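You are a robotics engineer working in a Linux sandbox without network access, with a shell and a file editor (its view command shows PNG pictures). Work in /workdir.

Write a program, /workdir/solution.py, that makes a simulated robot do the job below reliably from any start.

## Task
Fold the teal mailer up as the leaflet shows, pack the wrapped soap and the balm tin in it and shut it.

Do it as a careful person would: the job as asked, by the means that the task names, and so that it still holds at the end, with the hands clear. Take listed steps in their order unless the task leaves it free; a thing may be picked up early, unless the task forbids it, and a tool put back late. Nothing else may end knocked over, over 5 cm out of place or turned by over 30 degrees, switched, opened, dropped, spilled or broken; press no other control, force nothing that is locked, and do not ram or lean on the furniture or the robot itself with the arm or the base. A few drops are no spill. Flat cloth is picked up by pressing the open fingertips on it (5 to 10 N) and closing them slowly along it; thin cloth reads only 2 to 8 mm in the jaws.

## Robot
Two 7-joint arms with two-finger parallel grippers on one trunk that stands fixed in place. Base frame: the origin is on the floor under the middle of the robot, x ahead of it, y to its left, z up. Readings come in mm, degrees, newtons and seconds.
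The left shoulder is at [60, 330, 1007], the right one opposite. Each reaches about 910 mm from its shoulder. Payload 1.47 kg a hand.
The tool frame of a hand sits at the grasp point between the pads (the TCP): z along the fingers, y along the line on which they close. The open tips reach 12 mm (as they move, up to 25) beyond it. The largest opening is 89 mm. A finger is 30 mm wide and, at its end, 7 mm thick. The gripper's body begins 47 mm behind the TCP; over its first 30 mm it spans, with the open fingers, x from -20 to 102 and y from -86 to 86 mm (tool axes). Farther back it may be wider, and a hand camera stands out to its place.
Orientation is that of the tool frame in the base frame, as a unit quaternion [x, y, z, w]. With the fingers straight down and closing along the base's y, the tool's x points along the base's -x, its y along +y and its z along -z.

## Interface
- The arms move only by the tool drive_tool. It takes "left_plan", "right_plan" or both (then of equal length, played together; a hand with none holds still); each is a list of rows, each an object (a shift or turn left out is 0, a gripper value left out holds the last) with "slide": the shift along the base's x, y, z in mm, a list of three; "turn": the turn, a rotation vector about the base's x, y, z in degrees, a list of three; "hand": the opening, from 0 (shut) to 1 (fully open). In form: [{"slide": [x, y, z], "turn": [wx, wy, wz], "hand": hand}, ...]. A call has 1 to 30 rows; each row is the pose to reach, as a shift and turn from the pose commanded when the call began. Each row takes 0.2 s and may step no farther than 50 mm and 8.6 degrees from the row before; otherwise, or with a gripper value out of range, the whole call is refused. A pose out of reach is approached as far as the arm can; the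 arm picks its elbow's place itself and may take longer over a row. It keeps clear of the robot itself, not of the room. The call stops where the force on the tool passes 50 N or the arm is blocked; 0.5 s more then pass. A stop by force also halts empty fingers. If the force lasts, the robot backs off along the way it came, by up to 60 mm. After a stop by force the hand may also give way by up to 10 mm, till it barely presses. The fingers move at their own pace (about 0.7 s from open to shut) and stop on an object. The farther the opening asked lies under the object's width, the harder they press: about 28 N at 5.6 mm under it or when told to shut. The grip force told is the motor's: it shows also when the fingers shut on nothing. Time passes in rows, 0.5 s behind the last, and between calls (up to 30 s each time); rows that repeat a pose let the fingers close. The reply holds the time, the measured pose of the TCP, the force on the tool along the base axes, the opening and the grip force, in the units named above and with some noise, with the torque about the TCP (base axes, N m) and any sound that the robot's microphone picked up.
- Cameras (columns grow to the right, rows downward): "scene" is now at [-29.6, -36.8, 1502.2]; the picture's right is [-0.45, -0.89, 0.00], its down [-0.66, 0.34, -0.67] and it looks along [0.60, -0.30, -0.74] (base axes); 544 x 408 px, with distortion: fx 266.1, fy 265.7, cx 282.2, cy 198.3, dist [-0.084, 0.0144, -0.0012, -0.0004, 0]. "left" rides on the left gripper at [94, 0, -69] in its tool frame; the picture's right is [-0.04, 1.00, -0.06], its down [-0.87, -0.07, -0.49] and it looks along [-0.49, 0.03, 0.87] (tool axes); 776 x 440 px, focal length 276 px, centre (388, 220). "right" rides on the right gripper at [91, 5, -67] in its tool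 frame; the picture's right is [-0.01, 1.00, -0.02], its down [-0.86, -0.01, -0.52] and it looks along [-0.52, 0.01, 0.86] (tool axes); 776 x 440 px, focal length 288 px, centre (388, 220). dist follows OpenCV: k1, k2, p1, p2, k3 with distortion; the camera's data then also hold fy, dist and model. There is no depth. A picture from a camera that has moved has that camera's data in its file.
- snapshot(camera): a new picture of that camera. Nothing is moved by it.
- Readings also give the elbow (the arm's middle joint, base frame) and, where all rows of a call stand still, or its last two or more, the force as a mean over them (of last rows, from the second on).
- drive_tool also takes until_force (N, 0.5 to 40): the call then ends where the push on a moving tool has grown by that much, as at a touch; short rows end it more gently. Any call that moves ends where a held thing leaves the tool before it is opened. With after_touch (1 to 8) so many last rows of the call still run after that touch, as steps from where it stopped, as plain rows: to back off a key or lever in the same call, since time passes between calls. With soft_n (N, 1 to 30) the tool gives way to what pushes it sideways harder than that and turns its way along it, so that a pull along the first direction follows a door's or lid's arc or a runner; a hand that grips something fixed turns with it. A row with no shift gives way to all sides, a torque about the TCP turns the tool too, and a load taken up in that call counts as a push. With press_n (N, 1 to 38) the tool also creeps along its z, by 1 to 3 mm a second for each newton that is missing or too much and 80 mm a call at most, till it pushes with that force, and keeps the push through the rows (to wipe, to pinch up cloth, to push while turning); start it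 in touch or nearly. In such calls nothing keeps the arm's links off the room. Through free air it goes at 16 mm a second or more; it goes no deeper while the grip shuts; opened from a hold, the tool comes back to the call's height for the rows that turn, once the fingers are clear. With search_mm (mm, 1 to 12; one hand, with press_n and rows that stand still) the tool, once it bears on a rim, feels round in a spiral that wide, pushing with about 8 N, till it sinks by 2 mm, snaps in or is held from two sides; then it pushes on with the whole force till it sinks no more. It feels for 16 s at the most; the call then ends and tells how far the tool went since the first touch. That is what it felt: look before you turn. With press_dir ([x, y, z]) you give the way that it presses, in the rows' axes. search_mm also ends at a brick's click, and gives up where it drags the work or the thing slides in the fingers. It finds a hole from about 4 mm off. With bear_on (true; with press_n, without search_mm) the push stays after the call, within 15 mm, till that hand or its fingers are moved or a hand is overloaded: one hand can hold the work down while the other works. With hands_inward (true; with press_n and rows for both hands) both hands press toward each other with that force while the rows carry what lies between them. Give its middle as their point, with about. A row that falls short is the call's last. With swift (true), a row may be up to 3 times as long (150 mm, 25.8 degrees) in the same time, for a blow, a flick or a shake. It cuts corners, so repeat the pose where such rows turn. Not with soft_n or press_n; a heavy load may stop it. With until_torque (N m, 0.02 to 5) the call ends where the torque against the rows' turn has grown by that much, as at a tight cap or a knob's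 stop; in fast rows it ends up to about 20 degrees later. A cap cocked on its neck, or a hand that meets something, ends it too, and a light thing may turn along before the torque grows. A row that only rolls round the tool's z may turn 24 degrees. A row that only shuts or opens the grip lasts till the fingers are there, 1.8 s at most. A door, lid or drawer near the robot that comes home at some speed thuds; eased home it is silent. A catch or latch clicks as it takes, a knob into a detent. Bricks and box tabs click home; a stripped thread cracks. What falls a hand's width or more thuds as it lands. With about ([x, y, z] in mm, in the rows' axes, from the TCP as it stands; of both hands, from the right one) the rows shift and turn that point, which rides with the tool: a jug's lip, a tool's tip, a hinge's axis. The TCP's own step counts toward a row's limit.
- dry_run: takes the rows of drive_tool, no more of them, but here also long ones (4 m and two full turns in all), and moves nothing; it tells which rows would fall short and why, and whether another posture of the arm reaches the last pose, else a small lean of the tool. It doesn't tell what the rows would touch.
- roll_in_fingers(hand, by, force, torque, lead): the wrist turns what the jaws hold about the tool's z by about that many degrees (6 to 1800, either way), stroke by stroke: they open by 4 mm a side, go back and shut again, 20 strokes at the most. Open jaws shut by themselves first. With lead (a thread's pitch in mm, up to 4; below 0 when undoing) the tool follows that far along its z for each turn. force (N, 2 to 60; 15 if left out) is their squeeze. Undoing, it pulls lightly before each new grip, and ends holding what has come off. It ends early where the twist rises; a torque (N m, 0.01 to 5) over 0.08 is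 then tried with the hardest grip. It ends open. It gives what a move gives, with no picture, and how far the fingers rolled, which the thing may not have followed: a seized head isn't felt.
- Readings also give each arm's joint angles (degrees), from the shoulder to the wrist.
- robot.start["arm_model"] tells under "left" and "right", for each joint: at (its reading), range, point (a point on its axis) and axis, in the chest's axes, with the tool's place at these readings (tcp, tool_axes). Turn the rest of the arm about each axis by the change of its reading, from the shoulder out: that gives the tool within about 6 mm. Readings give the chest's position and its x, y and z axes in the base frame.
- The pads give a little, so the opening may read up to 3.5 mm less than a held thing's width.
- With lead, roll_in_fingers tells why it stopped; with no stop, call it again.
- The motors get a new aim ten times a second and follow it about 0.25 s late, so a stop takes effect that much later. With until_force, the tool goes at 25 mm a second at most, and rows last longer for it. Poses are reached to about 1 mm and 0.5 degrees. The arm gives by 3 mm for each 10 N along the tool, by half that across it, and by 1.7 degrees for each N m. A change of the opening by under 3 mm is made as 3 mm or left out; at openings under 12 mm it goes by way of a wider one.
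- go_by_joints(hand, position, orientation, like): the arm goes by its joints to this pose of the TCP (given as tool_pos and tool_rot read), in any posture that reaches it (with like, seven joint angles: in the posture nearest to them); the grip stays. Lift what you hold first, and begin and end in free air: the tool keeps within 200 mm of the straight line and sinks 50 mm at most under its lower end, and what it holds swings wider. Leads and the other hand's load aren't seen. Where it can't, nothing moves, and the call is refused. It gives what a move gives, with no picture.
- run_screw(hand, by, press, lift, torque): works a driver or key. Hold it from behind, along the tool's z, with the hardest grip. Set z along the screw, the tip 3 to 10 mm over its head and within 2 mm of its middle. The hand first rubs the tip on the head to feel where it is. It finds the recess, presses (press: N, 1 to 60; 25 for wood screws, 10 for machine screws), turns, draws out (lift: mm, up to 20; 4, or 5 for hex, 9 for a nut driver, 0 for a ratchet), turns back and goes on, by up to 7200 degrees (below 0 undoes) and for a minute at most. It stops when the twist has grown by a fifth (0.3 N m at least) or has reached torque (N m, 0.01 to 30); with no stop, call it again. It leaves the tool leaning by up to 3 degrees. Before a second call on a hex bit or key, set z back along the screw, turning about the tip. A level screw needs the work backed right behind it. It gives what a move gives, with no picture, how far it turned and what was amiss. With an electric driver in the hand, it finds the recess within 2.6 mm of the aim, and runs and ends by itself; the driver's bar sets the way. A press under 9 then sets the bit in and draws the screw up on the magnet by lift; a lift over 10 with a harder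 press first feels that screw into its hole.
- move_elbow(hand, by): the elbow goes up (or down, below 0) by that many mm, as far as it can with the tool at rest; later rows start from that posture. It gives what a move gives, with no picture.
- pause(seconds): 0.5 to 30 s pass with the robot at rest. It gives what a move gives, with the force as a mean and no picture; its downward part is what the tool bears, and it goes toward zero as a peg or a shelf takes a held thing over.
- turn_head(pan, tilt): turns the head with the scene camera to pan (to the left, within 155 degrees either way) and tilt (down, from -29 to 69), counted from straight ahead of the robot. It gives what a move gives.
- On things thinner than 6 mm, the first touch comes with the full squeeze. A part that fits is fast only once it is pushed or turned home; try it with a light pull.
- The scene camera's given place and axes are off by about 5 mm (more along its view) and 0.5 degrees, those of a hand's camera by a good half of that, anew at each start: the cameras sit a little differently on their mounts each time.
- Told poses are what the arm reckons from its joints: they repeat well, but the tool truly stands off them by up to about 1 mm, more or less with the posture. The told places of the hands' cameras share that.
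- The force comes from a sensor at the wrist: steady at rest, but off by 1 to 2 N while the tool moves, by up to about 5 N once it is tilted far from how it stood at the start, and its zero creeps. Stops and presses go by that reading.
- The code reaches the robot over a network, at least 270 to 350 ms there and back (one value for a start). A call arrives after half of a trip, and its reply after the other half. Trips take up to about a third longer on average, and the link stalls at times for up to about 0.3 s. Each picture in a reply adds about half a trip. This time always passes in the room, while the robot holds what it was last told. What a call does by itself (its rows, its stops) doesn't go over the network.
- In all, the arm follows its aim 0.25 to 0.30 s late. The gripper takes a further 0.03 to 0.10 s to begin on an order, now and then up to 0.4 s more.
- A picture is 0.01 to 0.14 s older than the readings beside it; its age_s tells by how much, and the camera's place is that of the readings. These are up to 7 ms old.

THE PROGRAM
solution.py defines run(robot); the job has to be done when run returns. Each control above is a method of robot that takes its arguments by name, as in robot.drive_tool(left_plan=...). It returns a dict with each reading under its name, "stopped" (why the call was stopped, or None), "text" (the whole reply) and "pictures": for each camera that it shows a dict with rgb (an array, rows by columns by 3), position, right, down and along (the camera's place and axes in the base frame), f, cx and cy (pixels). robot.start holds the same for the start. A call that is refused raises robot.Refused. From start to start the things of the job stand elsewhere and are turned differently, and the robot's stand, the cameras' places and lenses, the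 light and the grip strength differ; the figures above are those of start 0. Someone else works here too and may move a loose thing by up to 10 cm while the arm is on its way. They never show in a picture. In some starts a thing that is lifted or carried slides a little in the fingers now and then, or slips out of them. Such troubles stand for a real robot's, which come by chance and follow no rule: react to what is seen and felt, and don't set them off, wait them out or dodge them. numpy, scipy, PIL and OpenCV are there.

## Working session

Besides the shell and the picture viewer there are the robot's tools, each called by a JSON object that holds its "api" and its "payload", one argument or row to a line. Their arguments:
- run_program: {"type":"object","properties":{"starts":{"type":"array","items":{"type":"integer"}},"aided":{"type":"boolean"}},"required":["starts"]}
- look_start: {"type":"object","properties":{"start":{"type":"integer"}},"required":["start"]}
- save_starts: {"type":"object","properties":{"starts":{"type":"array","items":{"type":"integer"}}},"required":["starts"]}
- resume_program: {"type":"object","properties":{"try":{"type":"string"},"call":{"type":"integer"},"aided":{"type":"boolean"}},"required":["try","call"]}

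Start 0 reads:
clock: 0.0
left_tool_pos: [462.0, -25.7, 1055.9]
left_tool_rot: [0.001, 1.0, 0.001, 0.0]
left_ft_force: [0.1, 0.1, 0.0]
left_torque: [-0.01, 0.02, 0.0]
left_opening: 88.8
left_grip_force: 0.0
left_joint angles: [34.0, 11.7, 8.7, 88.0, -1.8, 80.5, -137.3]
left_elbow: [147.1, 262.0, 1282.9]
right_tool_pos: [273.6, -373.4, 978.6]
right_tool_rot: [0.0, 1.0, 0.001, 0.0]
right_ft_force: [0.1, 0.0, -0.1]
right_torque: [0.0, 0.01, 0.0]
right_opening: 88.8
right_grip_force: 0.1
right_joint angles: [-53.7, -64.2, 29.0, 154.8, 26.0, 86.8, 138.3]
right_elbow: [-64.0, -117.9, 1176.1]
chest position: [0.0, -0.1, 1007.0]
chest axes: [[1.0, 0.0002, 0.0], [-0.0002, 1.0, 0.0], [0.0, 0.0, 1.0]]
head pan, tilt: [-27.0, 48.0]
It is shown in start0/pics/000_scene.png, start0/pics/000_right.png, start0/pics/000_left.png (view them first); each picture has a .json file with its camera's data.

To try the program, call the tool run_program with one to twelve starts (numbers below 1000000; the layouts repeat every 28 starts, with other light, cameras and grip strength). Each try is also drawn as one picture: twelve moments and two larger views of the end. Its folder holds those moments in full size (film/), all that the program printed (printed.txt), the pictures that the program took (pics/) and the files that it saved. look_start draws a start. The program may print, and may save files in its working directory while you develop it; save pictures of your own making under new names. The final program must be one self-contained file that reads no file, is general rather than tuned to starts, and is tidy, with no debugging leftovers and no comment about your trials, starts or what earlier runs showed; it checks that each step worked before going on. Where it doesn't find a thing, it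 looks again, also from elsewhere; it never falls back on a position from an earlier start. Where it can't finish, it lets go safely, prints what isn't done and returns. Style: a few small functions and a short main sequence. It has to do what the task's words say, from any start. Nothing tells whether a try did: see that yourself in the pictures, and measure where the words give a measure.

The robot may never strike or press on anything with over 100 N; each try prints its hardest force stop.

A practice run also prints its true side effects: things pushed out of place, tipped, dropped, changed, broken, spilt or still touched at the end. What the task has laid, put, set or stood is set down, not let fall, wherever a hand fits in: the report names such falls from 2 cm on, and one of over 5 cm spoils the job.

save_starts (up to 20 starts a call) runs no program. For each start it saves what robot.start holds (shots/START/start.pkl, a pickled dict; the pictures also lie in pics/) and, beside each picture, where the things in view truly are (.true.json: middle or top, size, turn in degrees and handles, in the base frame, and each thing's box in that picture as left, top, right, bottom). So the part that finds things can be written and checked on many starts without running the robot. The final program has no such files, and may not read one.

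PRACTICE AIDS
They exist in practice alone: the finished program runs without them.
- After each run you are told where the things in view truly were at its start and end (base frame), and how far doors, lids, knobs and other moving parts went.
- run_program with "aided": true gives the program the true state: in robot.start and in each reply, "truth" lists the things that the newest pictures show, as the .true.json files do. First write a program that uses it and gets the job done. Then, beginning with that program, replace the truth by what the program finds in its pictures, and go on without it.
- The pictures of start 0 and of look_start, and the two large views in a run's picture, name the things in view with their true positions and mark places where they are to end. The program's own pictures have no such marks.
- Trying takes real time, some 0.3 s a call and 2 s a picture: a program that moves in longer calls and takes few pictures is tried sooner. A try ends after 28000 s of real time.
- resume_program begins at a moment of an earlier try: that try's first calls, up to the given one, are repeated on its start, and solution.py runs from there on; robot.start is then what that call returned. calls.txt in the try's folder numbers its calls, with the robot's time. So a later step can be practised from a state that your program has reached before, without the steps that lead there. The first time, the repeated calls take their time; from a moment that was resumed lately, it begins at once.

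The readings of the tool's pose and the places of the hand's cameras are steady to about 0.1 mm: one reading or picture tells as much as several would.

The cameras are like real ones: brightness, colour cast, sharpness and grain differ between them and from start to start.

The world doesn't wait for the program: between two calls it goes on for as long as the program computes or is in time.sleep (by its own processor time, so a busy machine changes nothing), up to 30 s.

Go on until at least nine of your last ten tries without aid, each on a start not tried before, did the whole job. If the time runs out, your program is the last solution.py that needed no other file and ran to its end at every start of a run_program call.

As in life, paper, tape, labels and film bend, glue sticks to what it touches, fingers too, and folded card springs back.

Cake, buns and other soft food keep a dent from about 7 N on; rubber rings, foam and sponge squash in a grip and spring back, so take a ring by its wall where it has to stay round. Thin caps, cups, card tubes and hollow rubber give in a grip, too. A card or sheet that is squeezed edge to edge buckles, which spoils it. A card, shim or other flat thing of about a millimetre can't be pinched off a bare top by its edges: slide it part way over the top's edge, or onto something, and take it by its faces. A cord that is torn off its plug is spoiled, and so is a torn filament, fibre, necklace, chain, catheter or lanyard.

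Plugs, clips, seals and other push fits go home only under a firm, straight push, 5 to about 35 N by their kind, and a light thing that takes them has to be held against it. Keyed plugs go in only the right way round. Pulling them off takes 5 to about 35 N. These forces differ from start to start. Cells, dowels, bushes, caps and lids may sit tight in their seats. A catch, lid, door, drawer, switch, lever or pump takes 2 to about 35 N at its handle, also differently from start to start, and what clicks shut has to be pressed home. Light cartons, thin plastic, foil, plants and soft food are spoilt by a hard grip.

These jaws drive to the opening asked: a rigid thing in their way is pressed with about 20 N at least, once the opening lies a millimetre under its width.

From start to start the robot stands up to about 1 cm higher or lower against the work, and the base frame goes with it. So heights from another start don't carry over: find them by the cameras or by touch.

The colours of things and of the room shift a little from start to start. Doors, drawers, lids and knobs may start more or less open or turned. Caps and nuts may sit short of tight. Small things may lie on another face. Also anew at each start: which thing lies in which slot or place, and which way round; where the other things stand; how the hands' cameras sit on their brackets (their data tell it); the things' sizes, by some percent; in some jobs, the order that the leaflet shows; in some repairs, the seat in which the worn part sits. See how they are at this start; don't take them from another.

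```bash
cd /workdir; ls -laR . | head -50; for f in start0/pics/*.json; do echo $f; cat $f; echo; done; nproc; free -g
```

```text
.:
total 16
drwxr-xr-x  4 agent agent 4096 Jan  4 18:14 .
drwxr-xr-x 22 root  root  4096 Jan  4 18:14 ..
drwxr-xr-x  2 agent agent 4096 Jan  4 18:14 pics
drwxr-xr-x  3 agent agent 4096 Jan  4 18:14 start0

./pics:
total 8
drwxr-xr-x 2 agent agent 4096 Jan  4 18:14 .
drwxr-xr-x 4 agent agent 4096 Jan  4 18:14 ..

./start0:
total 12
drwxr-xr-x 3 agent agent 4096 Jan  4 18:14 .
drwxr-xr-x 4 agent agent 4096 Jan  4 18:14 ..
drwxr-xr-x 2 agent agent 4096 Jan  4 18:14 pics

./start0/pics:
total 1124
drwxr-xr-x 2 agent agent   4096 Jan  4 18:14 .
drwxr-xr-x 3 agent agent   4096 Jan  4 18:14 ..
-rw-r--r-- 1 agent agent    195 Jan  1  1970 000_left.json
-rw-r--r-- 1 agent agent 447562 Jan  1  1970 000_left.png
-rw-r--r-- 1 agent agent    195 Jan  1  1970 000_right.json
-rw-r--r-- 1 agent agent 375591 Jan  1  1970 000_right.png
-rw-r--r-- 1 agent agent    276 Jan  1  1970 000_scene.json
-rw-r--r-- 1 agent agent 301951 Jan  1  1970 000_scene.png
start0/pics/000_left.json
{"position": [367.0, -24.8, 1123.9], "right": [0.0459, 0.9972, 0.0589], "down": [0.8689, -0.069, 0.4901], "along": [0.4928, 0.0287, -0.8697], "f": 275.5, "cx": 388.0, "cy": 220.0, "age_s": 0.092}
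start0/pics/000_right.json
{"position": [183.1, -369.0, 1044.7], "right": [0.0066, 0.9998, 0.0157], "down": [0.8553, -0.0138, 0.5179], "along": [0.5181, 0.01, -0.8552], "f": 287.7, "cx": 388.0, "cy": 220.0, "age_s": 0.099}
start0/pics/000_scene.json
{"position": [-29.6, -36.8, 1502.2], "right": [-0.4531, -0.8914, 0.0], "down": [-0.6624, 0.3367, -0.6692], "along": [0.5966, -0.3032, -0.7431], "f": 266.1, "cx": 282.2, "cy": 198.3, "fy": 265.7, "dist": [-0.084, 0.0144, -0.0012, -0.0004, 0], "model": "radial", "age_s": 0.073}
2
               total        used        free      shared  buff/cache   available
Mem:               3           0           3           0           0           3
Swap:              0           0           0
```

View /workdir/start0/pics/000_scene.png

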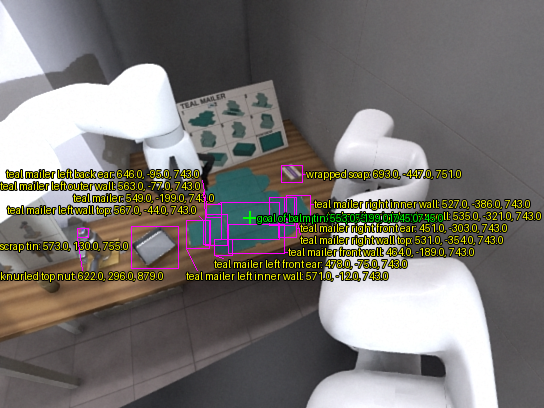

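View /workdir/start0/pics/000_right.png

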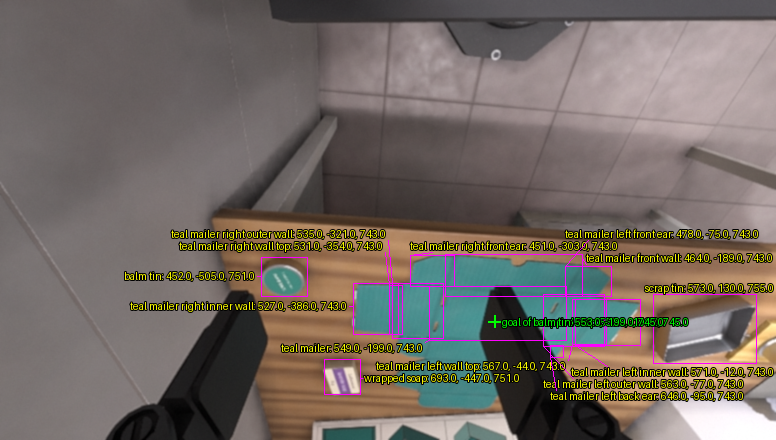

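View /workdir/start0/pics/000_left.png

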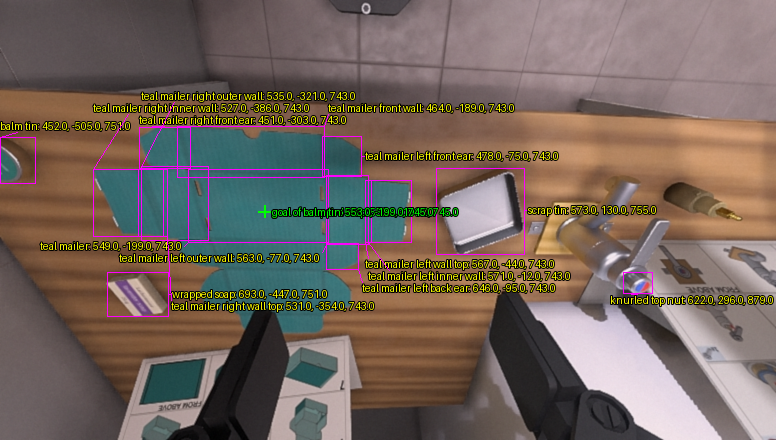

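{"api": "save_starts", "payload": {
  "starts": [0,1,2,3,4,5,6,7]
}}

```text
shots/0: start.pkl, pics/000_scene.true.json, pics/000_right.true.json, pics/000_left.true.json
shots/1: start.pkl, pics/000_scene.true.json, pics/000_right.true.json, pics/000_left.true.json
shots/2: start.pkl, pics/000_scene.true.json, pics/000_right.true.json, pics/000_left.true.json
shots/3: start.pkl, pics/000_scene.true.json, pics/000_right.true.json, pics/000_left.true.json
shots/4: start.pkl, pics/000_scene.true.json, pics/000_right.true.json, pics/000_left.true.json
shots/5: start.pkl, pics/000_scene.true.json, pics/000_right.true.json, pics/000_left.true.json
shots/6: start.pkl, pics/000_scene.true.json, pics/000_right.true.json, pics/000_left.true.json
shots/7: start.pkl, pics/000_scene.true.json, pics/000_right.true.json, pics/000_left.true.json
```

```bash
cd /workdir; ls -R shots/0; cat shots/0/pics/000_left.true.json; echo; python3 -c "
import pickle
d=pickle.load(open('shots/0/start.pkl','rb'))
for k,v in d.items():
    if k!='pictures': print(k,':',v)
print({k:{a:(b if a!='rgb' else b.shape) for a,b in v.items()} for k,v in d['pictures'].items()})
"; python3 -V; pip list 2>/dev/null
```

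```text
shots/0:
pics
start.pkl

shots/0/pics:
000_left.json
000_left.png
000_left.true.json
000_right.json
000_right.png
000_right.true.json
000_scene.json
000_scene.png
000_scene.true.json
{"time_s": 0.0, "things": [{"name": "teal mailer", "centre": [549.0, -199.0, 743.0], "size": [186.0, 113.0, 3.0], "yaw": -97.0, "tilt": 0, "foot_top_z": [742.0, 745.0], "box": [188, 169, 328, 242]}, {"name": "wrapped soap", "centre": [693.0, -447.0, 751.0], "size": [81.0, 52.0, 18.0], "yaw": 5.0, "tilt": 0, "foot_top_z": [742.0, 760.0], "box": [107, 272, 168, 316]}, {"name": "teal mailer inside", "top": [553.0, -199.0, 745.0], "size": [142.0, 86.0], "yaw": -97.0}, {"name": "balm tin", "centre": [452.0, -505.0, 751.0], "size": [57.0, 57.0, 18.0], "yaw": 14.0, "tilt": 0, "foot_top_z": [742.0, 760.0], "box": [0, 137, 35, 183]}, {"name": "teal mailer right front ear", "centre": [451.0, -303.0, 743.0], "handles": [[453.0, -323.0, 743.0]], "moves": "turns", "axis": [-0.99, 0.12, 0.0], "pivot": [452.0, -278.0, 743.0], "now": -0.0, "shut_open": [90.0, 0.0], "box": [139, 127, 190, 168]}, {"name": "teal mailer left front ear", "centre": [478.0, -75.0, 743.0], "handles": [[484.0, -56.0, 743.0]], "moves": "turns", "axis": [0.99, -0.12, 0.0], "pivot": [473.0, -100.0, 743.0], "now": -0.0, "shut_open": [90.0, 0.0], "box": [322, 136, 361, 176]}, {"name": "teal mailer left wall top", "centre": [567.0, -44.0, 743.0], "moves": "turns", "axis": [0.99, -0.12, 0.0], "pivot": [566.0, -48.0, 743.0], "now": 0.0, "shut_open": [90.0, 0.0], "box": [365, 180, 371, 242]}, {"name": "teal mailer left inner wall", "centre": [571.0, -12.0, 743.0], "handles": [[573.0, 9.0, 743.0]], "moves": "turns", "axis": [0.99, -0.12, 0.0], "pivot": [567.0, -41.0, 743.0], "now": 0.0, "shut_open": [90.0, 0.0], "box": [368, 180, 411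, 242]}, {"name": "teal mailer left outer wall", "centre": [563.0, -77.0, 743.0], "moves": "turns", "axis": [0.99, -0.12, 0.0], "pivot": [560.0, -106.0, 743.0], "now": -0.0, "shut_open": [90.0, 0.0], "box": [326, 175, 368, 244]}, {"name": "teal mailer right inner wall", "centre": [527.0, -386.0, 743.0], "handles": [[525.0, -407.0, 743.0]], "moves": "turns", "axis": [-0.99, 0.12, 0.0], "pivot": [530.0, -357.0, 743.0], "now": 0.0, "shut_open": [90.0, 0.0], "box": [93, 169, 163, 236]}, {"name": "teal mailer right wall top", "centre": [531.0, -354.0, 743.0], "moves": "turns", "axis": [-0.99, 0.12, 0.0], "pivot": [531.0, -350.0, 743.0], "now": 0.0, "shut_open": [90.0, 0.0], "box": [138, 169, 167, 236]}, {"name": "teal mailer front wall", "centre": [464.0, -189.0, 743.0], "moves": "turns", "axis": [0.12, 0.99, 0.0], "pivot": [493.0, -192.0, 743.0], "now": 0.0, "shut_open": [90.0, 0.0], "box": [177, 126, 324, 177]}, {"name": "teal mailer right outer wall", "centre": [535.0, -321.0, 743.0], "moves": "turns", "axis": [-0.99, 0.12, 0.0], "pivot": [538.0, -292.0, 743.0], "now": -0.0, "shut_open": [90.0, 0.0], "box": [141, 166, 208, 240]}, {"name": "scrap tin", "centre": [573.0, 130.0, 755.0], "size": [112.0, 112.0, 26.0], "yaw": -70.0, "tilt": 0, "foot_top_z": [742.0, 768.0], "box": [436, 168, 524, 254]}, {"name": "teal mailer left back ear", "centre": [646.0, -95.0, 743.0], "handles": [[645.0, -75.0, 743.0]], "moves": "turns", "axis": [0.99, -0.12, 0.0], "pivot": [645.0, -120.0, 743.0], "now": 0.0, "shut_open": [90.0, 0.0], "box": [326, 243, 358, 269]}, {"name": "knurled top nut", "centre": [622.0, 296.0, 879.0], "size": [25.0, 25.0, 15.0], "yaw": -95.0, "tilt": 0, "foot_top_z": [871.0, 886.0], "box": [623, 272, 652, 293]}]}
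stopped : None
text : clock: 0.0
left_tool_pos: [462.0, -25.7, 1055.9]
left_tool_rot: [0.001, 1.0, 0.001, 0.0]
left_ft_force: [0.1, 0.1, 0.0]
left_torque: [-0.01, 0.02, 0.0]
left_opening: 88.8
left_grip_force: 0.0
left_joint angles: [34.0, 11.7, 8.7, 88.0, -1.8, 80.5, -137.3]
left_elbow: [147.1, 262.0, 1282.9]
right_tool_pos: [273.6, -373.4, 978.6]
right_tool_rot: [0.0, 1.0, 0.001, 0.0]
right_ft_force: [0.1, 0.0, -0.1]
right_torque: [0.0, 0.01, 0.0]
right_opening: 88.8
right_grip_force: 0.1
right_joint angles: [-53.7, -64.2, 29.0, 154.8, 26.0, 86.8, 138.3]
right_elbow: [-64.0, -117.9, 1176.1]
chest position: [0.0, -0.1, 1007.0]
chest axes: [[1.0, 0.0002, 0.0], [-0.0002, 1.0, 0.0], [0.0, 0.0, 1.0]]
head pan, tilt: [-27.0, 48.0]
clock : 0.0
left_tool_pos : [462.0, -25.7, 1055.9]
left_tool_rot : [0.001, 1.0, 0.001, 0.0]
left_ft_force : [0.1, 0.1, 0.0]
left_torque : [-0.01, 0.02, 0.0]
left_opening : 88.8
left_grip_force : 0.0
left_joint angles : [34.0, 11.7, 8.7, 88.0, -1.8, 80.5, -137.3]
left_elbow : [147.1, 262.0, 1282.9]
right_tool_pos : [273.6, -373.4, 978.6]
right_tool_rot : [0.0, 1.0, 0.001, 0.0]
right_ft_force : [0.1, 0.0, -0.1]
right_torque : [0.0, 0.01, 0.0]
right_opening : 88.8
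right_grip_force : 0.1
right_joint angles : [-53.7, -64.2, 29.0, 154.8, 26.0, 86.8, 138.3]
right_elbow : [-64.0, -117.9, 1176.1]
chest position : [0.0, -0.1, 1007.0]
chest axes : [[1.0, 0.0002, 0.0], [-0.0002, 1.0, 0.0], [0.0, 0.0, 1.0]]
head pan, tilt : [-27.0, 48.0]
arm_model : {'left': {'at': [33.99, 11.72, 8.65, 88.01, -1.83, 80.46, -137.34], 'range': [[-175.0, 175.0], [-116.0, 118.0], [-175.0, 175.0], [-3.0, 181.0], [-175.0, 175.0], [-95.0, 178.0], [-175.0, 175.0]], 'point': [[60.0, 330.0, 0.0], [60.0, 330.0, 0.0], [109.3, 296.7, 286.9], [147.1, 261.8, 276.4], [406.1, 25.5, 295.7], [406.1, 25.5, 295.7], [461.9, -26.0, 198.6]], 'axis': [[0.0, 0.0, -1.0], [0.5591, 0.8291, 0.0], [-0.1684, 0.1136, -0.9792], [0.6748, 0.7374, -0.0305], [-0.7239, 0.6694, 0.1666], [0.679, 0.7341, 0.0009], [0.0001, -0.0013, 1.0]], 'slides': [False, False, False, False, False, False, False], 'tcp': [461.9, -25.8, 48.8], 'tool_axes': [[-1.0, 0.0019, 0.0001], [0.0019, 1.0, 0.0013], [-0.0001, 0.0013, -1.0]]}, 'right': {'at': [-53.68, -64.24, 29.05, 154.77, 26.04, 86.8, 138.29], 'range': [[-175.0, 175.0], [-116.0, 118.0], [-175.0, 175.0], [-3.0, 181.0], [-175.0, 175.0], [-95.0, 178.0], [-175.0, 175.0]], 'point': [[60.0, -330.0, 0.0], [60.0, -330.0, 0.0], [-96.3, -117.4, 127.3], [-63.9, -118.3, 168.7], [216.9, -323.2, 218.5], [216.9, -323.2, 218.5], [273.6, -373.6, 121.4]], 'axis': [[0.0, 0.0, 1.0], [0.8057, 0.5923, 0.0], [-0.5334, 0.7257, 0.4345], [0.5794, 0.6878, -0.4373], [0.7452, -0.6643, -0.0574], [0.6655, 0.7464, 0.0011], [-0.0005, 0.0019, -1.0]], 'slides': [False, False, False, False, False, False, False], 'tcp': [273.5, -373.3, -28.4], 'tool_axes': [[-1.0, 0.0001, 0.0005], [0.0001, 1.0, 0.0019], [-0.0005, 0.0019, -1.0]]}}
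{'scene': {'position': array([ -29.6,  -36.8, 1502.2]), 'right': array([-0.4531, -0.8914,  0.    ]), 'down': array([-0.6624,  0.3367, -0.6692]), 'along': array([ 0.5966, -0.3032, -0.7431]), 'f': 266.1, 'cx': 282.2, 'cy': 198.3, 'fy': 265.7, 'dist': array([-0.084 ,  0.0144, -0.0012, -0.0004,  0.    ]), 'model': 'radial', 'age_s': 0.073, 'rgb': (408, 544, 3)}, 'right': {'position': array([ 183.1, -369. , 1044.7]), 'right': array([0.0066, 0.9998, 0.0157]), 'down': array([ 0.8553, -0.0138,  0.5179]), 'along': array([ 0.5181,  0.01  , -0.8552]), 'f': 287.7, 'cx': 388.0, 'cy': 220.0, 'age_s': 0.099, 'rgb': (440, 776, 3)}, 'left': {'position': array([ 367. ,  -24.8, 1123.9]), 'right': array([0.0459, 0.9972, 0.0589]), 'down': array([ 0.8689, -0.069 ,  0.4901]), 'along': array([ 0.4928,  0.0287, -0.8697]), 'f': 275.5, 'cx': 388.0, 'cy': 220.0, 'age_s': 0.092, 'rgb': (440, 776, 3)}}
Python 3.13.15
```

```bash
cd /workdir; cat > /tmp/show.py <<'E'
import json,sys,glob,pickle
for s in sys.argv[1:]:
    seen={}
    for f in glob.glob(f'shots/{s}/pics/*.true.json'):
        for t in json.load(open(f))['things']:
            t.pop('box',None); seen[t['name']]=t
    d=pickle.load(open(f'shots/{s}/start.pkl','rb'))
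    print('==',s,d['left_tool_pos'],d['right_tool_pos'],d['head pan, tilt'])
    for n in sorted(seen):
        t=seen[n]; t.pop('name'); print('  ',n,t)
E
python3 /tmp/show.py 0 1 2 3; python3 -c "
import cv2,scipy,numpy,PIL;print(cv2.__version__,scipy.__version__,numpy.__version__)
try:
  import matplotlib; print('mpl')
except Exception as e: print(e)
try:
  import mujoco; print('mj')
except Exception as e: print(e)
"
python3 -c "
from PIL import Image
im=Image.open('shots/0/pics/000_scene.png'); im.crop((150,60,330,260)).resize((900,1000),Image.LANCZOS).save('pics/a.png')
im=Image.open('shots/0/pics/000_left.png'); im.crop((60,100,460,440)).resize((1200,1020),Image.LANCZOS).save('pics/b.png')
"
```

```text
== 0 [462.0, -25.7, 1055.9] [273.6, -373.4, 978.6] [-27.0, 48.0]
   balm tin {'centre': [452.0, -505.0, 751.0], 'size': [57.0, 57.0, 18.0], 'yaw': 14.0, 'tilt': 0, 'foot_top_z': [742.0, 760.0]}
   knurled top nut {'centre': [622.0, 296.0, 879.0], 'size': [25.0, 25.0, 15.0], 'yaw': -95.0, 'tilt': 0, 'foot_top_z': [871.0, 886.0]}
   scrap tin {'centre': [573.0, 130.0, 755.0], 'size': [112.0, 112.0, 26.0], 'yaw': -70.0, 'tilt': 0, 'foot_top_z': [742.0, 768.0]}
   teal mailer {'centre': [549.0, -199.0, 743.0], 'size': [186.0, 113.0, 3.0], 'yaw': -97.0, 'tilt': 0, 'foot_top_z': [742.0, 745.0]}
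   teal mailer front wall {'centre': [464.0, -189.0, 743.0], 'moves': 'turns', 'axis': [0.12, 0.99, 0.0], 'pivot': [493.0, -192.0, 743.0], 'now': 0.0, 'shut_open': [90.0, 0.0]}
   teal mailer inside {'top': [553.0, -199.0, 745.0], 'size': [142.0, 86.0], 'yaw': -97.0}
   teal mailer left back ear {'centre': [646.0, -95.0, 743.0], 'handles': [[645.0, -75.0, 743.0]], 'moves': 'turns', 'axis': [0.99, -0.12, 0.0], 'pivot': [645.0, -120.0, 743.0], 'now': 0.0, 'shut_open': [90.0, 0.0]}
   teal mailer left front ear {'centre': [478.0, -75.0, 743.0], 'handles': [[484.0, -56.0, 743.0]], 'moves': 'turns', 'axis': [0.99, -0.12, 0.0], 'pivot': [473.0, -100.0, 743.0], 'now': -0.0, 'shut_open': [90.0, 0.0]}
   teal mailer left inner wall {'centre': [571.0, -12.0, 743.0], 'handles': [[573.0, 9.0, 743.0]], 'moves': 'turns', 'axis': [0.99, -0.12, 0.0], 'pivot': [567.0, -41.0, 743.0], 'now': 0.0, 'shut_open': [90.0, 0.0]}
   teal mailer left outer wall {'centre': [563.0, -77.0, 743.0], 'moves': 'turns', 'axis': [0.99, -0.12, 0.0], 'pivot': [560.0, -106.0, 743.0], 'now': -0.0, 'shut_open': [90.0, 0.0]}
   teal mailer left wall top {'centre': [567.0, -44.0, 743.0], 'moves': 'turns', 'axis': [0.99, -0.12, 0.0], 'pivot': [566.0, -48.0, 743.0], 'now': 0.0, 'shut_open': [90.0, 0.0]}
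   teal mailer right front ear {'centre': [451.0, -303.0, 743.0], 'handles': [[453.0, -323.0, 743.0]], 'moves': 'turns', 'axis': [-0.99, 0.12, 0.0], 'pivot': [452.0, -278.0, 743.0], 'now': -0.0, 'shut_open': [90.0, 0.0]}
   teal mailer right inner wall {'centre': [527.0, -386.0, 743.0], 'handles': [[525.0, -407.0, 743.0]], 'moves': 'turns', 'axis': [-0.99, 0.12, 0.0], 'pivot': [530.0, -357.0, 743.0], 'now': 0.0, 'shut_open': [90.0, 0.0]}
   teal mailer right outer wall {'centre': [535.0, -321.0, 743.0], 'moves': 'turns', 'axis': [-0.99, 0.12, 0.0], 'pivot': [538.0, -292.0, 743.0], 'now': -0.0, 'shut_open': [90.0, 0.0]}
   teal mailer right wall top {'centre': [531.0, -354.0, 743.0], 'moves': 'turns', 'axis': [-0.99, 0.12, 0.0], 'pivot': [531.0, -350.0, 743.0], 'now': 0.0, 'shut_open': [90.0, 0.0]}
   wrapped soap {'centre': [693.0, -447.0, 751.0], 'size': [81.0, 52.0, 18.0], 'yaw': 5.0, 'tilt': 0, 'foot_top_z': [742.0, 760.0]}
== 1 [390.6, -28.4, 1066.8] [393.3, -366.4, 1049.7] [-22.9, 48.4]
   balm tin {'centre': [419.0, -312.0, 753.0], 'size': [58.0, 58.0, 17.0], 'yaw': -85.0, 'tilt': 0, 'foot_top_z': [745.0, 762.0]}
   chrome handle {'centre': [444.0, 335.0, 865.0], 'size': [40.0, 105.0, 18.0], 'yaw': -84.0, 'tilt': 0, 'foot_top_z': [856.0, 874.0]}
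   knurled top nut {'centre': [476.0, 339.0, 881.0], 'size': [25.0, 25.0, 15.0], 'yaw': -84.0, 'tilt': 0, 'foot_top_z': [874.0, 889.0]}
   scrap tin {'centre': [408.0, 132.0, 759.0], 'size': [110.0, 110.0, 29.0], 'yaw': -77.0, 'tilt': 0, 'foot_top_z': [745.0, 774.0]}
   teal mailer {'centre': [590.0, -203.0, 746.0], 'size': [186.0, 113.0, 3.0], 'yaw': -38.0, 'tilt': 0, 'foot_top_z': [745.0, 748.0]}
   teal mailer back wall {'centre': [643.0, -135.0, 746.0], 'moves': 'turns', 'axis': [0.78, -0.62, 0.0], 'pivot': [625.0, -158.0, 746.0], 'now': -0.0, 'shut_open': [90.0, 0.0]}
   teal mailer front wall {'centre': [537.0, -270.0, 746.0], 'moves': 'turns', 'axis': [-0.78, 0.62, 0.0], 'pivot': [555.0, -247.0, 746.0], 'now': 0.0, 'shut_open': [90.0, 0.0]}
   teal mailer inside {'top': [592.0, -199.0, 748.0], 'size': [142.0, 86.0], 'yaw': -38.0}
   teal mailer left back ear {'centre': [552.0, -65.0, 746.0], 'handles': [[535.0, -56.0, 746.0]], 'moves': 'turns', 'axis': [0.62, 0.78, 0.0], 'pivot': [573.0, -79.0, 746.0], 'now': 0.0, 'shut_open': [90.0, 0.0]}
   teal mailer left front ear {'centre': [447.0, -198.0, 746.0], 'handles': [[434.0, -183.0, 746.0]], 'moves': 'turns', 'axis': [0.62, 0.78, 0.0], 'pivot': [466.0, -215.0, 746.0], 'now': -0.0, 'shut_open': [90.0, 0.0]}
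   teal mailer left inner wall {'centre': [442.0, -86.0, 746.0], 'handles': [[426.0, -73.0, 746.0]], 'moves': 'turns', 'axis': [0.62, 0.78, 0.0], 'pivot': [465.0, -104.0, 746.0], 'now': 0.0, 'shut_open': [90.0, 0.0]}
   teal mailer left lid wing {'centre': [615.0, -4.0, 746.0], 'handles': [[606.0, 18.0, 746.0]], 'moves': 'turns', 'axis': [0.62, 0.78, 0.0], 'pivot': [630.0, -19.0, 746.0], 'now': 0.0, 'shut_open': [90.0, 0.0]}
   teal mailer left outer wall {'centre': [493.0, -126.0, 746.0], 'moves': 'turns', 'axis': [0.62, 0.78, 0.0], 'pivot': [517.0, -145.0, 746.0], 'now': -0.0, 'shut_open': [90.0, 0.0]}
   teal mailer left wall top {'centre': [468.0, -106.0, 746.0], 'moves': 'turns', 'axis': [0.62, 0.78, 0.0], 'pivot': [470.0, -108.0, 746.0], 'now': 0.0, 'shut_open': [90.0, 0.0]}
   teal mailer right front ear {'centre': [628.0, -340.0, 746.0], 'handles': [[645.0, -349.0, 746.0]], 'moves': 'turns', 'axis': [-0.62, -0.78, 0.0], 'pivot': [607.0, -326.0, 746.0], 'now': -0.0, 'shut_open': [90.0, 0.0]}
   wrapped soap {'centre': [683.0, -433.0, 755.0], 'size': [78.0, 50.0, 20.0], 'yaw': -142.0, 'tilt': 0, 'foot_top_z': [745.0, 765.0]}
== 2 [462.5, 2.9, 1049.5] [394.3, -459.7, 1069.8] [-25.9, 48.8]
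   balm tin {'centre': [713.0, -414.0, 756.0], 'size': [57.0, 57.0, 17.0], 'yaw': 142.0, 'tilt': 0, 'foot_top_z': [747.0, 765.0]}
   knurled top nut {'centre': [396.0, 332.0, 884.0], 'size': [25.0, 25.0, 15.0], 'yaw': -75.0, 'tilt': 0, 'foot_top_z': [876.0, 891.0]}
   scrap tin {'centre': [441.0, 123.0, 762.0], 'size': [120.0, 120.0, 30.0], 'yaw': -29.0, 'tilt': 0, 'foot_top_z': [747.0, 777.0]}
   teal mailer {'centre': [552.0, -203.0, 749.0], 'size': [186.0, 113.0, 3.0], 'yaw': -92.0, 'tilt': 0, 'foot_top_z': [747.0, 750.0]}
   teal mailer front wall {'centre': [466.0, -199.0, 749.0], 'moves': 'turns', 'axis': [0.04, 1.0, 0.0], 'pivot': [495.0, -200.0, 749.0], 'now': 0.0, 'shut_open': [90.0, 0.0]}
   teal mailer inside {'top': [556.0, -203.0, 750.0], 'size': [142.0, 86.0], 'yaw': -92.0}
   teal mailer left back ear {'centre': [641.0, -92.0, 749.0], 'handles': [[638.0, -72.0, 749.0]], 'moves': 'turns', 'axis': [1.0, -0.04, 0.0], 'pivot': [642.0, -117.0, 749.0], 'now': 0.0, 'shut_open': [90.0, 0.0]}
   teal mailer left front ear {'centre': [472.0, -84.0, 749.0], 'handles': [[477.0, -65.0, 749.0]], 'moves': 'turns', 'axis': [1.0, -0.04, 0.0], 'pivot': [469.0, -109.0, 749.0], 'now': -0.0, 'shut_open': [90.0, 0.0]}
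   teal mailer left inner wall {'centre': [560.0, -15.0, 749.0], 'handles': [[561.0, 6.0, 749.0]], 'moves': 'turns', 'axis': [1.0, -0.04, 0.0], 'pivot': [559.0, -44.0, 749.0], 'now': 0.0, 'shut_open': [90.0, 0.0]}
   teal mailer left outer wall {'centre': [557.0, -80.0, 749.0], 'moves': 'turns', 'axis': [1.0, -0.04, 0.0], 'pivot': [556.0, -110.0, 749.0], 'now': -0.0, 'shut_open': [90.0, 0.0]}
   teal mailer left wall top {'centre': [559.0, -47.0, 749.0], 'moves': 'turns', 'axis': [1.0, -0.04, 0.0], 'pivot': [559.0, -51.0, 749.0], 'now': 0.0, 'shut_open': [90.0, 0.0]}
   teal mailer right front ear {'centre': [462.0, -314.0, 749.0], 'handles': [[465.0, -334.0, 749.0]], 'moves': 'turns', 'axis': [-1.0, 0.04, 0.0], 'pivot': [461.0, -289.0, 749.0], 'now': -0.0, 'shut_open': [90.0, 0.0]}
   teal mailer right inner wall {'centre': [544.0, -391.0, 749.0], 'handles': [[543.0, -412.0, 749.0]], 'moves': 'turns', 'axis': [-1.0, 0.04, 0.0], 'pivot': [545.0, -362.0, 749.0], 'now': 0.0, 'shut_open': [90.0, 0.0]}
   teal mailer right outer wall {'centre': [547.0, -326.0, 749.0], 'moves': 'turns', 'axis': [-1.0, 0.04, 0.0], 'pivot': [548.0, -296.0, 749.0], 'now': -0.0, 'shut_open': [90.0, 0.0]}
   teal mailer right wall top {'centre': [545.0, -359.0, 749.0], 'moves': 'turns', 'axis': [-1.0, 0.04, 0.0], 'pivot': [545.0, -355.0, 749.0], 'now': 0.0, 'shut_open': [90.0, 0.0]}
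   wrapped soap {'centre': [588.0, -474.0, 757.0], 'size': [73.0, 47.0, 20.0], 'yaw': 12.0, 'tilt': 0, 'foot_top_z': [747.0, 767.0]}
== 3 [432.9, 164.0, 1003.9] [434.6, -158.4, 1041.6] [-4.7, 49.2]
   balm tin {'centre': [850.0, -34.0, 744.0], 'size': [58.0, 58.0, 18.0], 'yaw': 33.0, 'tilt': 0, 'foot_top_z': [735.0, 754.0]}
   scrap tin {'centre': [422.0, 423.0, 749.0], 'size': [115.0, 115.0, 27.0], 'yaw': -60.0, 'tilt': 0, 'foot_top_z': [735.0, 762.0]}
   teal mailer {'centre': [540.0, 92.0, 737.0], 'size': [186.0, 113.0, 3.0], 'yaw': -59.0, 'tilt': 0, 'foot_top_z': [735.0, 738.0]}
   teal mailer back wall {'centre': [614.0, 136.0, 737.0], 'moves': 'turns', 'axis': [0.52, -0.86, 0.0], 'pivot': [589.0, 121.0, 737.0], 'now': -0.0, 'shut_open': [90.0, 0.0]}
   teal mailer front wall {'centre': [467.0, 48.0, 737.0], 'moves': 'turns', 'axis': [-0.52, 0.86, 0.0], 'pivot': [492.0, 63.0, 737.0], 'now': -0.0, 'shut_open': [90.0, 0.0]}
   teal mailer inside {'top': [544.0, 94.0, 738.0], 'size': [142.0, 86.0], 'yaw': -59.0}
   teal mailer left back ear {'centre': [554.0, 234.0, 737.0], 'handles': [[540.0, 249.0, 737.0]], 'moves': 'turns', 'axis': [0.86, 0.52, 0.0], 'pivot': [568.0, 214.0, 737.0], 'now': 0.0, 'shut_open': [90.0, 0.0]}
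   teal mailer left front ear {'centre': [409.0, 147.0, 737.0], 'handles': [[402.0, 165.0, 737.0]], 'moves': 'turns', 'axis': [0.86, 0.52, 0.0], 'pivot': [420.0, 124.0, 737.0], 'now': -0.0, 'shut_open': [90.0, 0.0]}
   teal mailer left inner wall {'centre': [443.0, 253.0, 737.0], 'handles': [[432.0, 271.0, 737.0]], 'moves': 'turns', 'axis': [0.86, 0.52, 0.0], 'pivot': [458.0, 228.0, 737.0], 'now': 0.0, 'shut_open': [90.0, 0.0]}
   teal mailer left lid wing {'centre': [634.0, 269.0, 737.0], 'handles': [[633.0, 292.0, 737.0]], 'moves': 'turns', 'axis': [0.86, 0.52, 0.0], 'pivot': [643.0, 249.0, 737.0], 'now': 0.0, 'shut_open': [90.0, 0.0]}
   teal mailer left outer wall {'centre': [477.0, 197.0, 737.0], 'moves': 'turns', 'axis': [0.86, 0.52, 0.0], 'pivot': [492.0, 172.0, 737.0], 'now': -0.0, 'shut_open': [90.0, 0.0]}
   teal mailer left wall top {'centre': [460.0, 225.0, 737.0], 'moves': 'turns', 'axis': [0.86, 0.52, 0.0], 'pivot': [462.0, 222.0, 737.0], 'now': 0.0, 'shut_open': [90.0, 0.0]}
   teal mailer lid {'centre': [686.0, 180.0, 737.0], 'moves': 'turns', 'axis': [0.52, -0.86, 0.0], 'pivot': [639.0, 151.0, 737.0], 'now': -0.0, 'shut_open': [90.0, 0.0]}
   teal mailer right front ear {'centre': [527.0, -50.0, 737.0], 'handles': [[540.0, -65.0, 737.0]], 'moves': 'turns', 'axis': [-0.86, -0.52, 0.0], 'pivot': [512.0, -30.0, 737.0], 'now': -0.0, 'shut_open': [90.0, 0.0]}
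   teal mailer right outer wall {'centre': [604.0, -13.0, 737.0], 'moves': 'turns', 'axis': [-0.86, -0.52, 0.0], 'pivot': [588.0, 12.0, 737.0], 'now': -0.0, 'shut_open': [90.0, 0.0]}
   wrapped soap {'centre': [655.0, -165.0, 745.0], 'size': [79.0, 50.0, 20.0], 'yaw': -114.0, 'tilt': 0, 'foot_top_z': [735.0, 755.0]}
4.12.0 1.16.1 2.3.5
No module named 'matplotlib'
mj
```

View /workdir/pics/a.png

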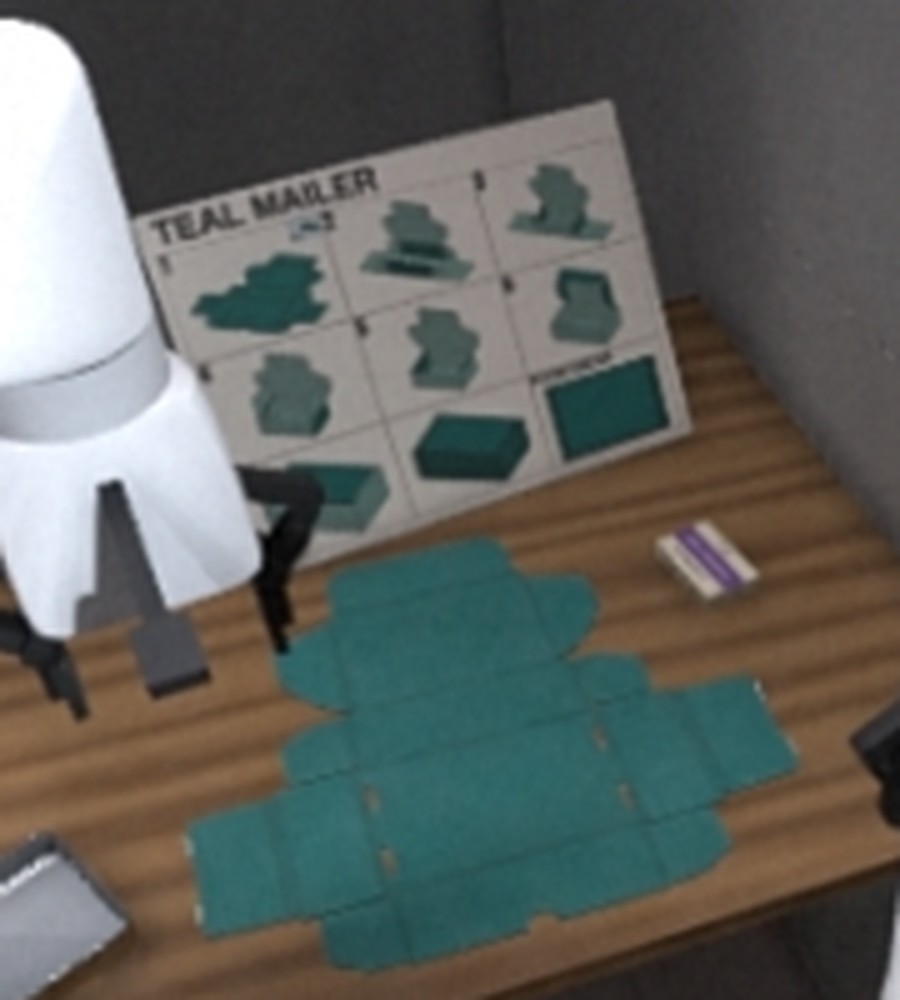

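View /workdir/pics/b.png

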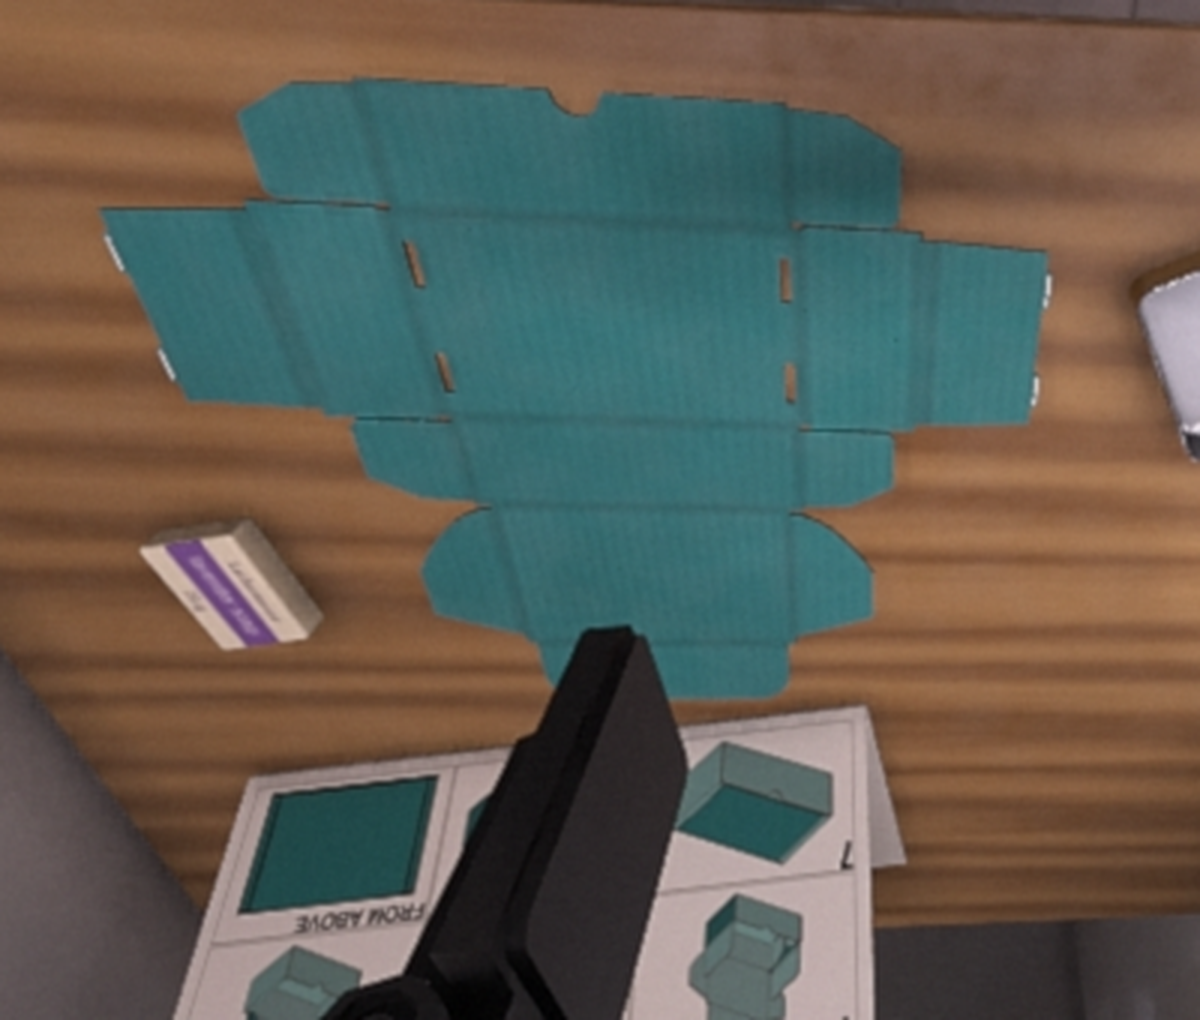

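{"api": "save_starts", "payload": {
  "starts": [8,9,10,11,12,13,14,15,16,17,18,19,20,21,22,23,24,25,26,27]
}}

```text
shots/8: start.pkl, pics/000_scene.true.json, pics/000_right.true.json, pics/000_left.true.json
shots/9: start.pkl, pics/000_scene.true.json, pics/000_right.true.json, pics/000_left.true.json
shots/10: start.pkl, pics/000_scene.true.json, pics/000_right.true.json, pics/000_left.true.json
shots/11: start.pkl, pics/000_scene.true.json, pics/000_right.true.json, pics/000_left.true.json
shots/12: start.pkl, pics/000_scene.true.json, pics/000_right.true.json, pics/000_left.true.json
shots/13: start.pkl, pics/000_scene.true.json, pics/000_right.true.json, pics/000_left.true.json
shots/14: start.pkl, pics/000_scene.true.json, pics/000_right.true.json, pics/000_left.true.json
shots/15: start.pkl, pics/000_scene.true.json, pics/000_right.true.json, pics/000_left.true.json
shots/16: start.pkl, pics/000_scene.true.json, pics/000_right.true.json, pics/000_left.true.json
shots/17: start.pkl, pics/000_scene.true.json, pics/000_right.true.json, pics/000_left.true.json
shots/18: start.pkl, pics/000_scene.true.json, pics/000_right.true.json, pics/000_left.true.json
shots/19: start.pkl, pics/000_scene.true.json, pics/000_right.true.json, pics/000_left.true.json
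shots/20: start.pkl, pics/000_scene.true.json, pics/000_right.true.json, pics/000_left.true.json
shots/21: start.pkl, pics/000_scene.true.json, pics/000_right.true.json, pics/000_left.true.json
shots/22: start.pkl, pics/000_scene.true.json, pics/000_right.true.json, pics/000_left.true.json
shots/23: start.pkl, pics/000_scene.true.json, pics/000_right.true.json, pics/000_left.true.json
shots/24: start.pkl, pics/000_scene.true.json, pics/000_right.true.json, pics/000_left.true.json
shots/25: start.pkl, pics/000_scene.true.json, pics/000_right.true.json, pics/000_left.true.json
shots/26: start.pkl, pics/000_scene.true.json, pics/000_right.true.json, pics/000_left.true.json
shots/27: start.pkl, pics/000_scene.true.json, pics/000_right.true.json, pics/000_left.true.json
```

```bash
cd /workdir; cat > /tmp/show2.py <<'E'
import json,sys,glob,pickle
names=set()
for s in range(28):
    seen={}
    for f in glob.glob(f'shots/{s}/pics/*.true.json'):
        for t in json.load(open(f))['things']:
            t.pop('box',None); seen[t['name']]=t
    names|=set(seen)
    d=pickle.load(open(f'shots/{s}/start.pkl','rb'))
    def g(n):
        t=seen.get(n)
        if not t: return f'{n[:6]} none'
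        return f"{n[:6]} {[int(v) for v in t['centre']]} {[int(v) for v in t['size']]} y{t['yaw']:.0f}"
    print(s,g('teal mailer'),'|',g('wrapped soap'),'|',g('balm tin'),'|',g('scrap tin')[:26], d['head pan, tilt'])
print(names)
E
python3 /tmp/show2.py
python3 -c "
from PIL import Image
for k in range(4):
    M=Image.new('RGB',(544*3,408*3))
    for i in range(9):
        s=k*9+i
        if s<28: M.paste(Image.open(f'shots/{s}/pics/000_scene.png'),((i%3)*544,(i//3)*408))
    M.save(f'pics/m{k}.png')
"; python3 -c "import mujoco; print(mujoco.__version__)"
```

```text
0 teal m [549, -199, 743] [186, 113, 3] y-97 | wrappe [693, -447, 751] [81, 52, 18] y5 | balm t [452, -505, 751] [57, 57, 18] y14 | scrap  [573, 130, 755] [11 [-27.0, 48.0]
1 teal m [590, -203, 746] [186, 113, 3] y-38 | wrappe [683, -433, 755] [78, 50, 20] y-142 | balm t [419, -312, 753] [58, 58, 17] y-85 | scrap  [408, 132, 759] [11 [-22.9, 48.4]
2 teal m [552, -203, 749] [186, 113, 3] y-92 | wrappe [588, -474, 757] [73, 47, 20] y12 | balm t [713, -414, 756] [57, 57, 17] y142 | scrap  [441, 123, 762] [12 [-25.9, 48.8]
3 teal m [540, 92, 737] [186, 113, 3] y-59 | wrappe [655, -165, 745] [79, 50, 20] y-114 | balm t [850, -34, 744] [58, 58, 18] y33 | scrap  [422, 423, 749] [11 [-4.7, 49.2]
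4 teal m [526, -72, 733] [186, 113, 3] y9 | wrappe [498, -321, 742] [74, 47, 20] y-169 | balm t [343, -248, 741] [55, 55, 19] y-134 | scrap  none [-14.9, 55.9]
5 teal m [528, -193, 745] [186, 113, 3] y-53 | wrappe [465, -381, 753] [84, 54, 19] y8 | balm t [525, -454, 753] [51, 51, 18] y-59 | scrap  [436, 167, 757] [11 [-20.8, 52.8]
6 teal m [417, -156, 736] [186, 113, 3] y-122 | wrappe [411, -508, 744] [82, 53, 19] y-30 | balm t [586, -508, 744] [56, 56, 18] y9 | scrap  [362, 104, 749] [10 [-26.2, 55.2]
7 teal m [400, -107, 732] [186, 113, 3] y-91 | wrappe [539, -270, 740] [79, 51, 19] y1 | balm t [492, -392, 740] [53, 53, 19] y86 | scrap  none [-14.3, 57.6]
8 teal m [453, -254, 748] [186, 113, 3] y-112 | wrappe [553, -550, 756] [82, 52, 18] y-98 | balm t [446, -587, 756] [54, 54, 18] y76 | scrap  [391, 16, 761] [121 [-35.3, 53.4]
9 teal m [440, -144, 736] [186, 113, 3] y-23 | wrappe [599, -393, 744] [80, 51, 18] y-100 | balm t [501, -371, 744] [55, 55, 19] y-4 | scrap  [381, 176, 749] [11 [-18.3, 54.8]
10 teal m [578, -21, 749] [186, 113, 3] y-121 | wrappe [547, -400, 756] [84, 54, 18] y-138 | balm t [526, -306, 756] [54, 54, 18] y23 | scrap  [451, 221, 761] [12 [-24.5, 51.3]
11 teal m [416, -54, 749] [186, 113, 3] y-61 | wrappe [678, -199, 756] [78, 50, 18] y153 | balm t [646, -386, 757] [52, 52, 19] y66 | scrap  none [-12.9, 54.6]
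12 teal m [540, -237, 736] [186, 113, 3] y-33 | wrappe [503, -470, 745] [73, 47, 20] y-63 | balm t [650, -497, 744] [54, 54, 18] y26 | scrap  [403, 78, 749] [107 [-26.9, 50.5]
13 teal m [489, -284, 735] [186, 113, 3] y19 | wrappe [454, -496, 743] [81, 52, 19] y-10 | balm t [591, -544, 742] [56, 56, 18] y-35 | scrap  [381, 55, 747] [117 [-38.0, 41.7]
14 teal m [455, -230, 736] [186, 113, 3] y-91 | wrappe [630, -450, 744] [84, 54, 19] y-6 | balm t [364, -426, 743] [52, 52, 17] y76 | scrap  none [-23.3, 51.4]
15 teal m [439, -208, 744] [186, 113, 3] y-157 | wrappe [281, -604, 752] [78, 50, 20] y-46 | balm t [309, -459, 751] [55, 55, 17] y39 | scrap  [449, 83, 756] [114 [-33.2, 56.2]
16 teal m [493, -183, 734] [186, 113, 3] y-96 | wrappe [441, -495, 742] [81, 52, 19] y11 | balm t [528, -449, 742] [56, 56, 19] y-9 | scrap  [518, 116, 746] [10 [-34.1, 54.3]
17 teal m [422, -265, 736] [186, 113, 3] y-107 | wrappe [402, -581, 744] [82, 52, 19] y-55 | balm t [501, -508, 743] [54, 54, 17] y-176 | scrap  [416, 69, 749] [112 [-32.9, 53.6]
18 teal m [542, -187, 749] [186, 113, 3] y-115 | wrappe [390, -528, 757] [80, 51, 19] y14 | balm t [584, -447, 757] [58, 58, 18] y-13 | scrap  [421, 49, 761] [117 [-28.4, 51.0]
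19 teal m [498, -192, 737] [186, 113, 3] y165 | wrappe [504, -565, 745] [82, 53, 18] y164 | balm t [644, -545, 744] [58, 58, 17] y26 | scrap  [454, 66, 750] [124 [-28.4, 51.2]
20 teal m [468, -221, 737] [186, 113, 3] y14 | wrappe [392, -458, 746] [73, 47, 20] y18 | balm t [500, -425, 746] [57, 57, 19] y-59 | scrap  [405, 129, 751] [12 [-28.8, 54.4]
21 teal m [562, 138, 735] [186, 113, 3] y-34 | wrappe [809, -56, 743] [82, 53, 19] y170 | balm t [606, -74, 742] [55, 55, 17] y-16 | scrap  [407, 440, 748] [12 [7.5, 49.2]
22 teal m [427, -111, 751] [186, 113, 3] y-50 | wrappe [523, -420, 759] [83, 54, 19] y179 | balm t [398, -471, 758] [58, 58, 18] y-79 | scrap  none [-30.3, 57.0]
23 teal m [533, -110, 734] [186, 113, 3] y-33 | wrappe [417, -313, 743] [83, 53, 20] y-116 | balm t [486, -447, 741] [53, 53, 18] y10 | scrap  [457, 189, 746] [12 [-24.6, 54.9]
24 teal m [581, -227, 743] [186, 113, 3] y-16 | wrappe [601, -432, 751] [84, 54, 18] y-109 | balm t [719, -472, 752] [56, 56, 19] y-134 | scrap  [460, 144, 756] [12 [-26.9, 48.1]
25 teal m [426, -178, 734] [186, 113, 3] y-9 | wrappe [329, -422, 742] [79, 51, 18] y-90 | balm t [429, -355, 742] [59, 59, 17] y171 | scrap  none [-30.9, 57.2]
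26 teal m [423, -229, 751] [186, 113, 3] y-1 | wrappe [461, -442, 758] [80, 51, 18] y-62 | balm t [312, -469, 759] [58, 58, 19] y21 | scrap  [410, 184, 763] [11 [-28.9, 54.5]
27 teal m [533, 164, 739] [186, 113, 3] y-53 | wrappe [650, -151, 747] [84, 54, 19] y-42 | balm t [809, -22, 747] [53, 53, 19] y107 | scrap  [390, 464, 752] [10 [0.8, 50.3]
{'teal mailer left outer wall', 'scrap tin', 'teal mailer left lid wing', 'teal mailer tuck flap', 'teal mailer left front ear', 'teal mailer right outer wall', 'teal mailer right inner wall', 'teal mailer left inner wall', 'teal mailer right lid wing', 'teal mailer lid', 'teal mailer right front ear', 'chrome handle', 'chrome dome', 'teal mailer front wall', 'knurled top nut', 'wrapped soap', 'teal mailer right wall top', 'balm tin', 'teal mailer right back ear', 'teal mailer', 'teal mailer left back ear', 'teal mailer inside', 'teal mailer left wall top', 'teal mailer back wall'}
3.10.0
```

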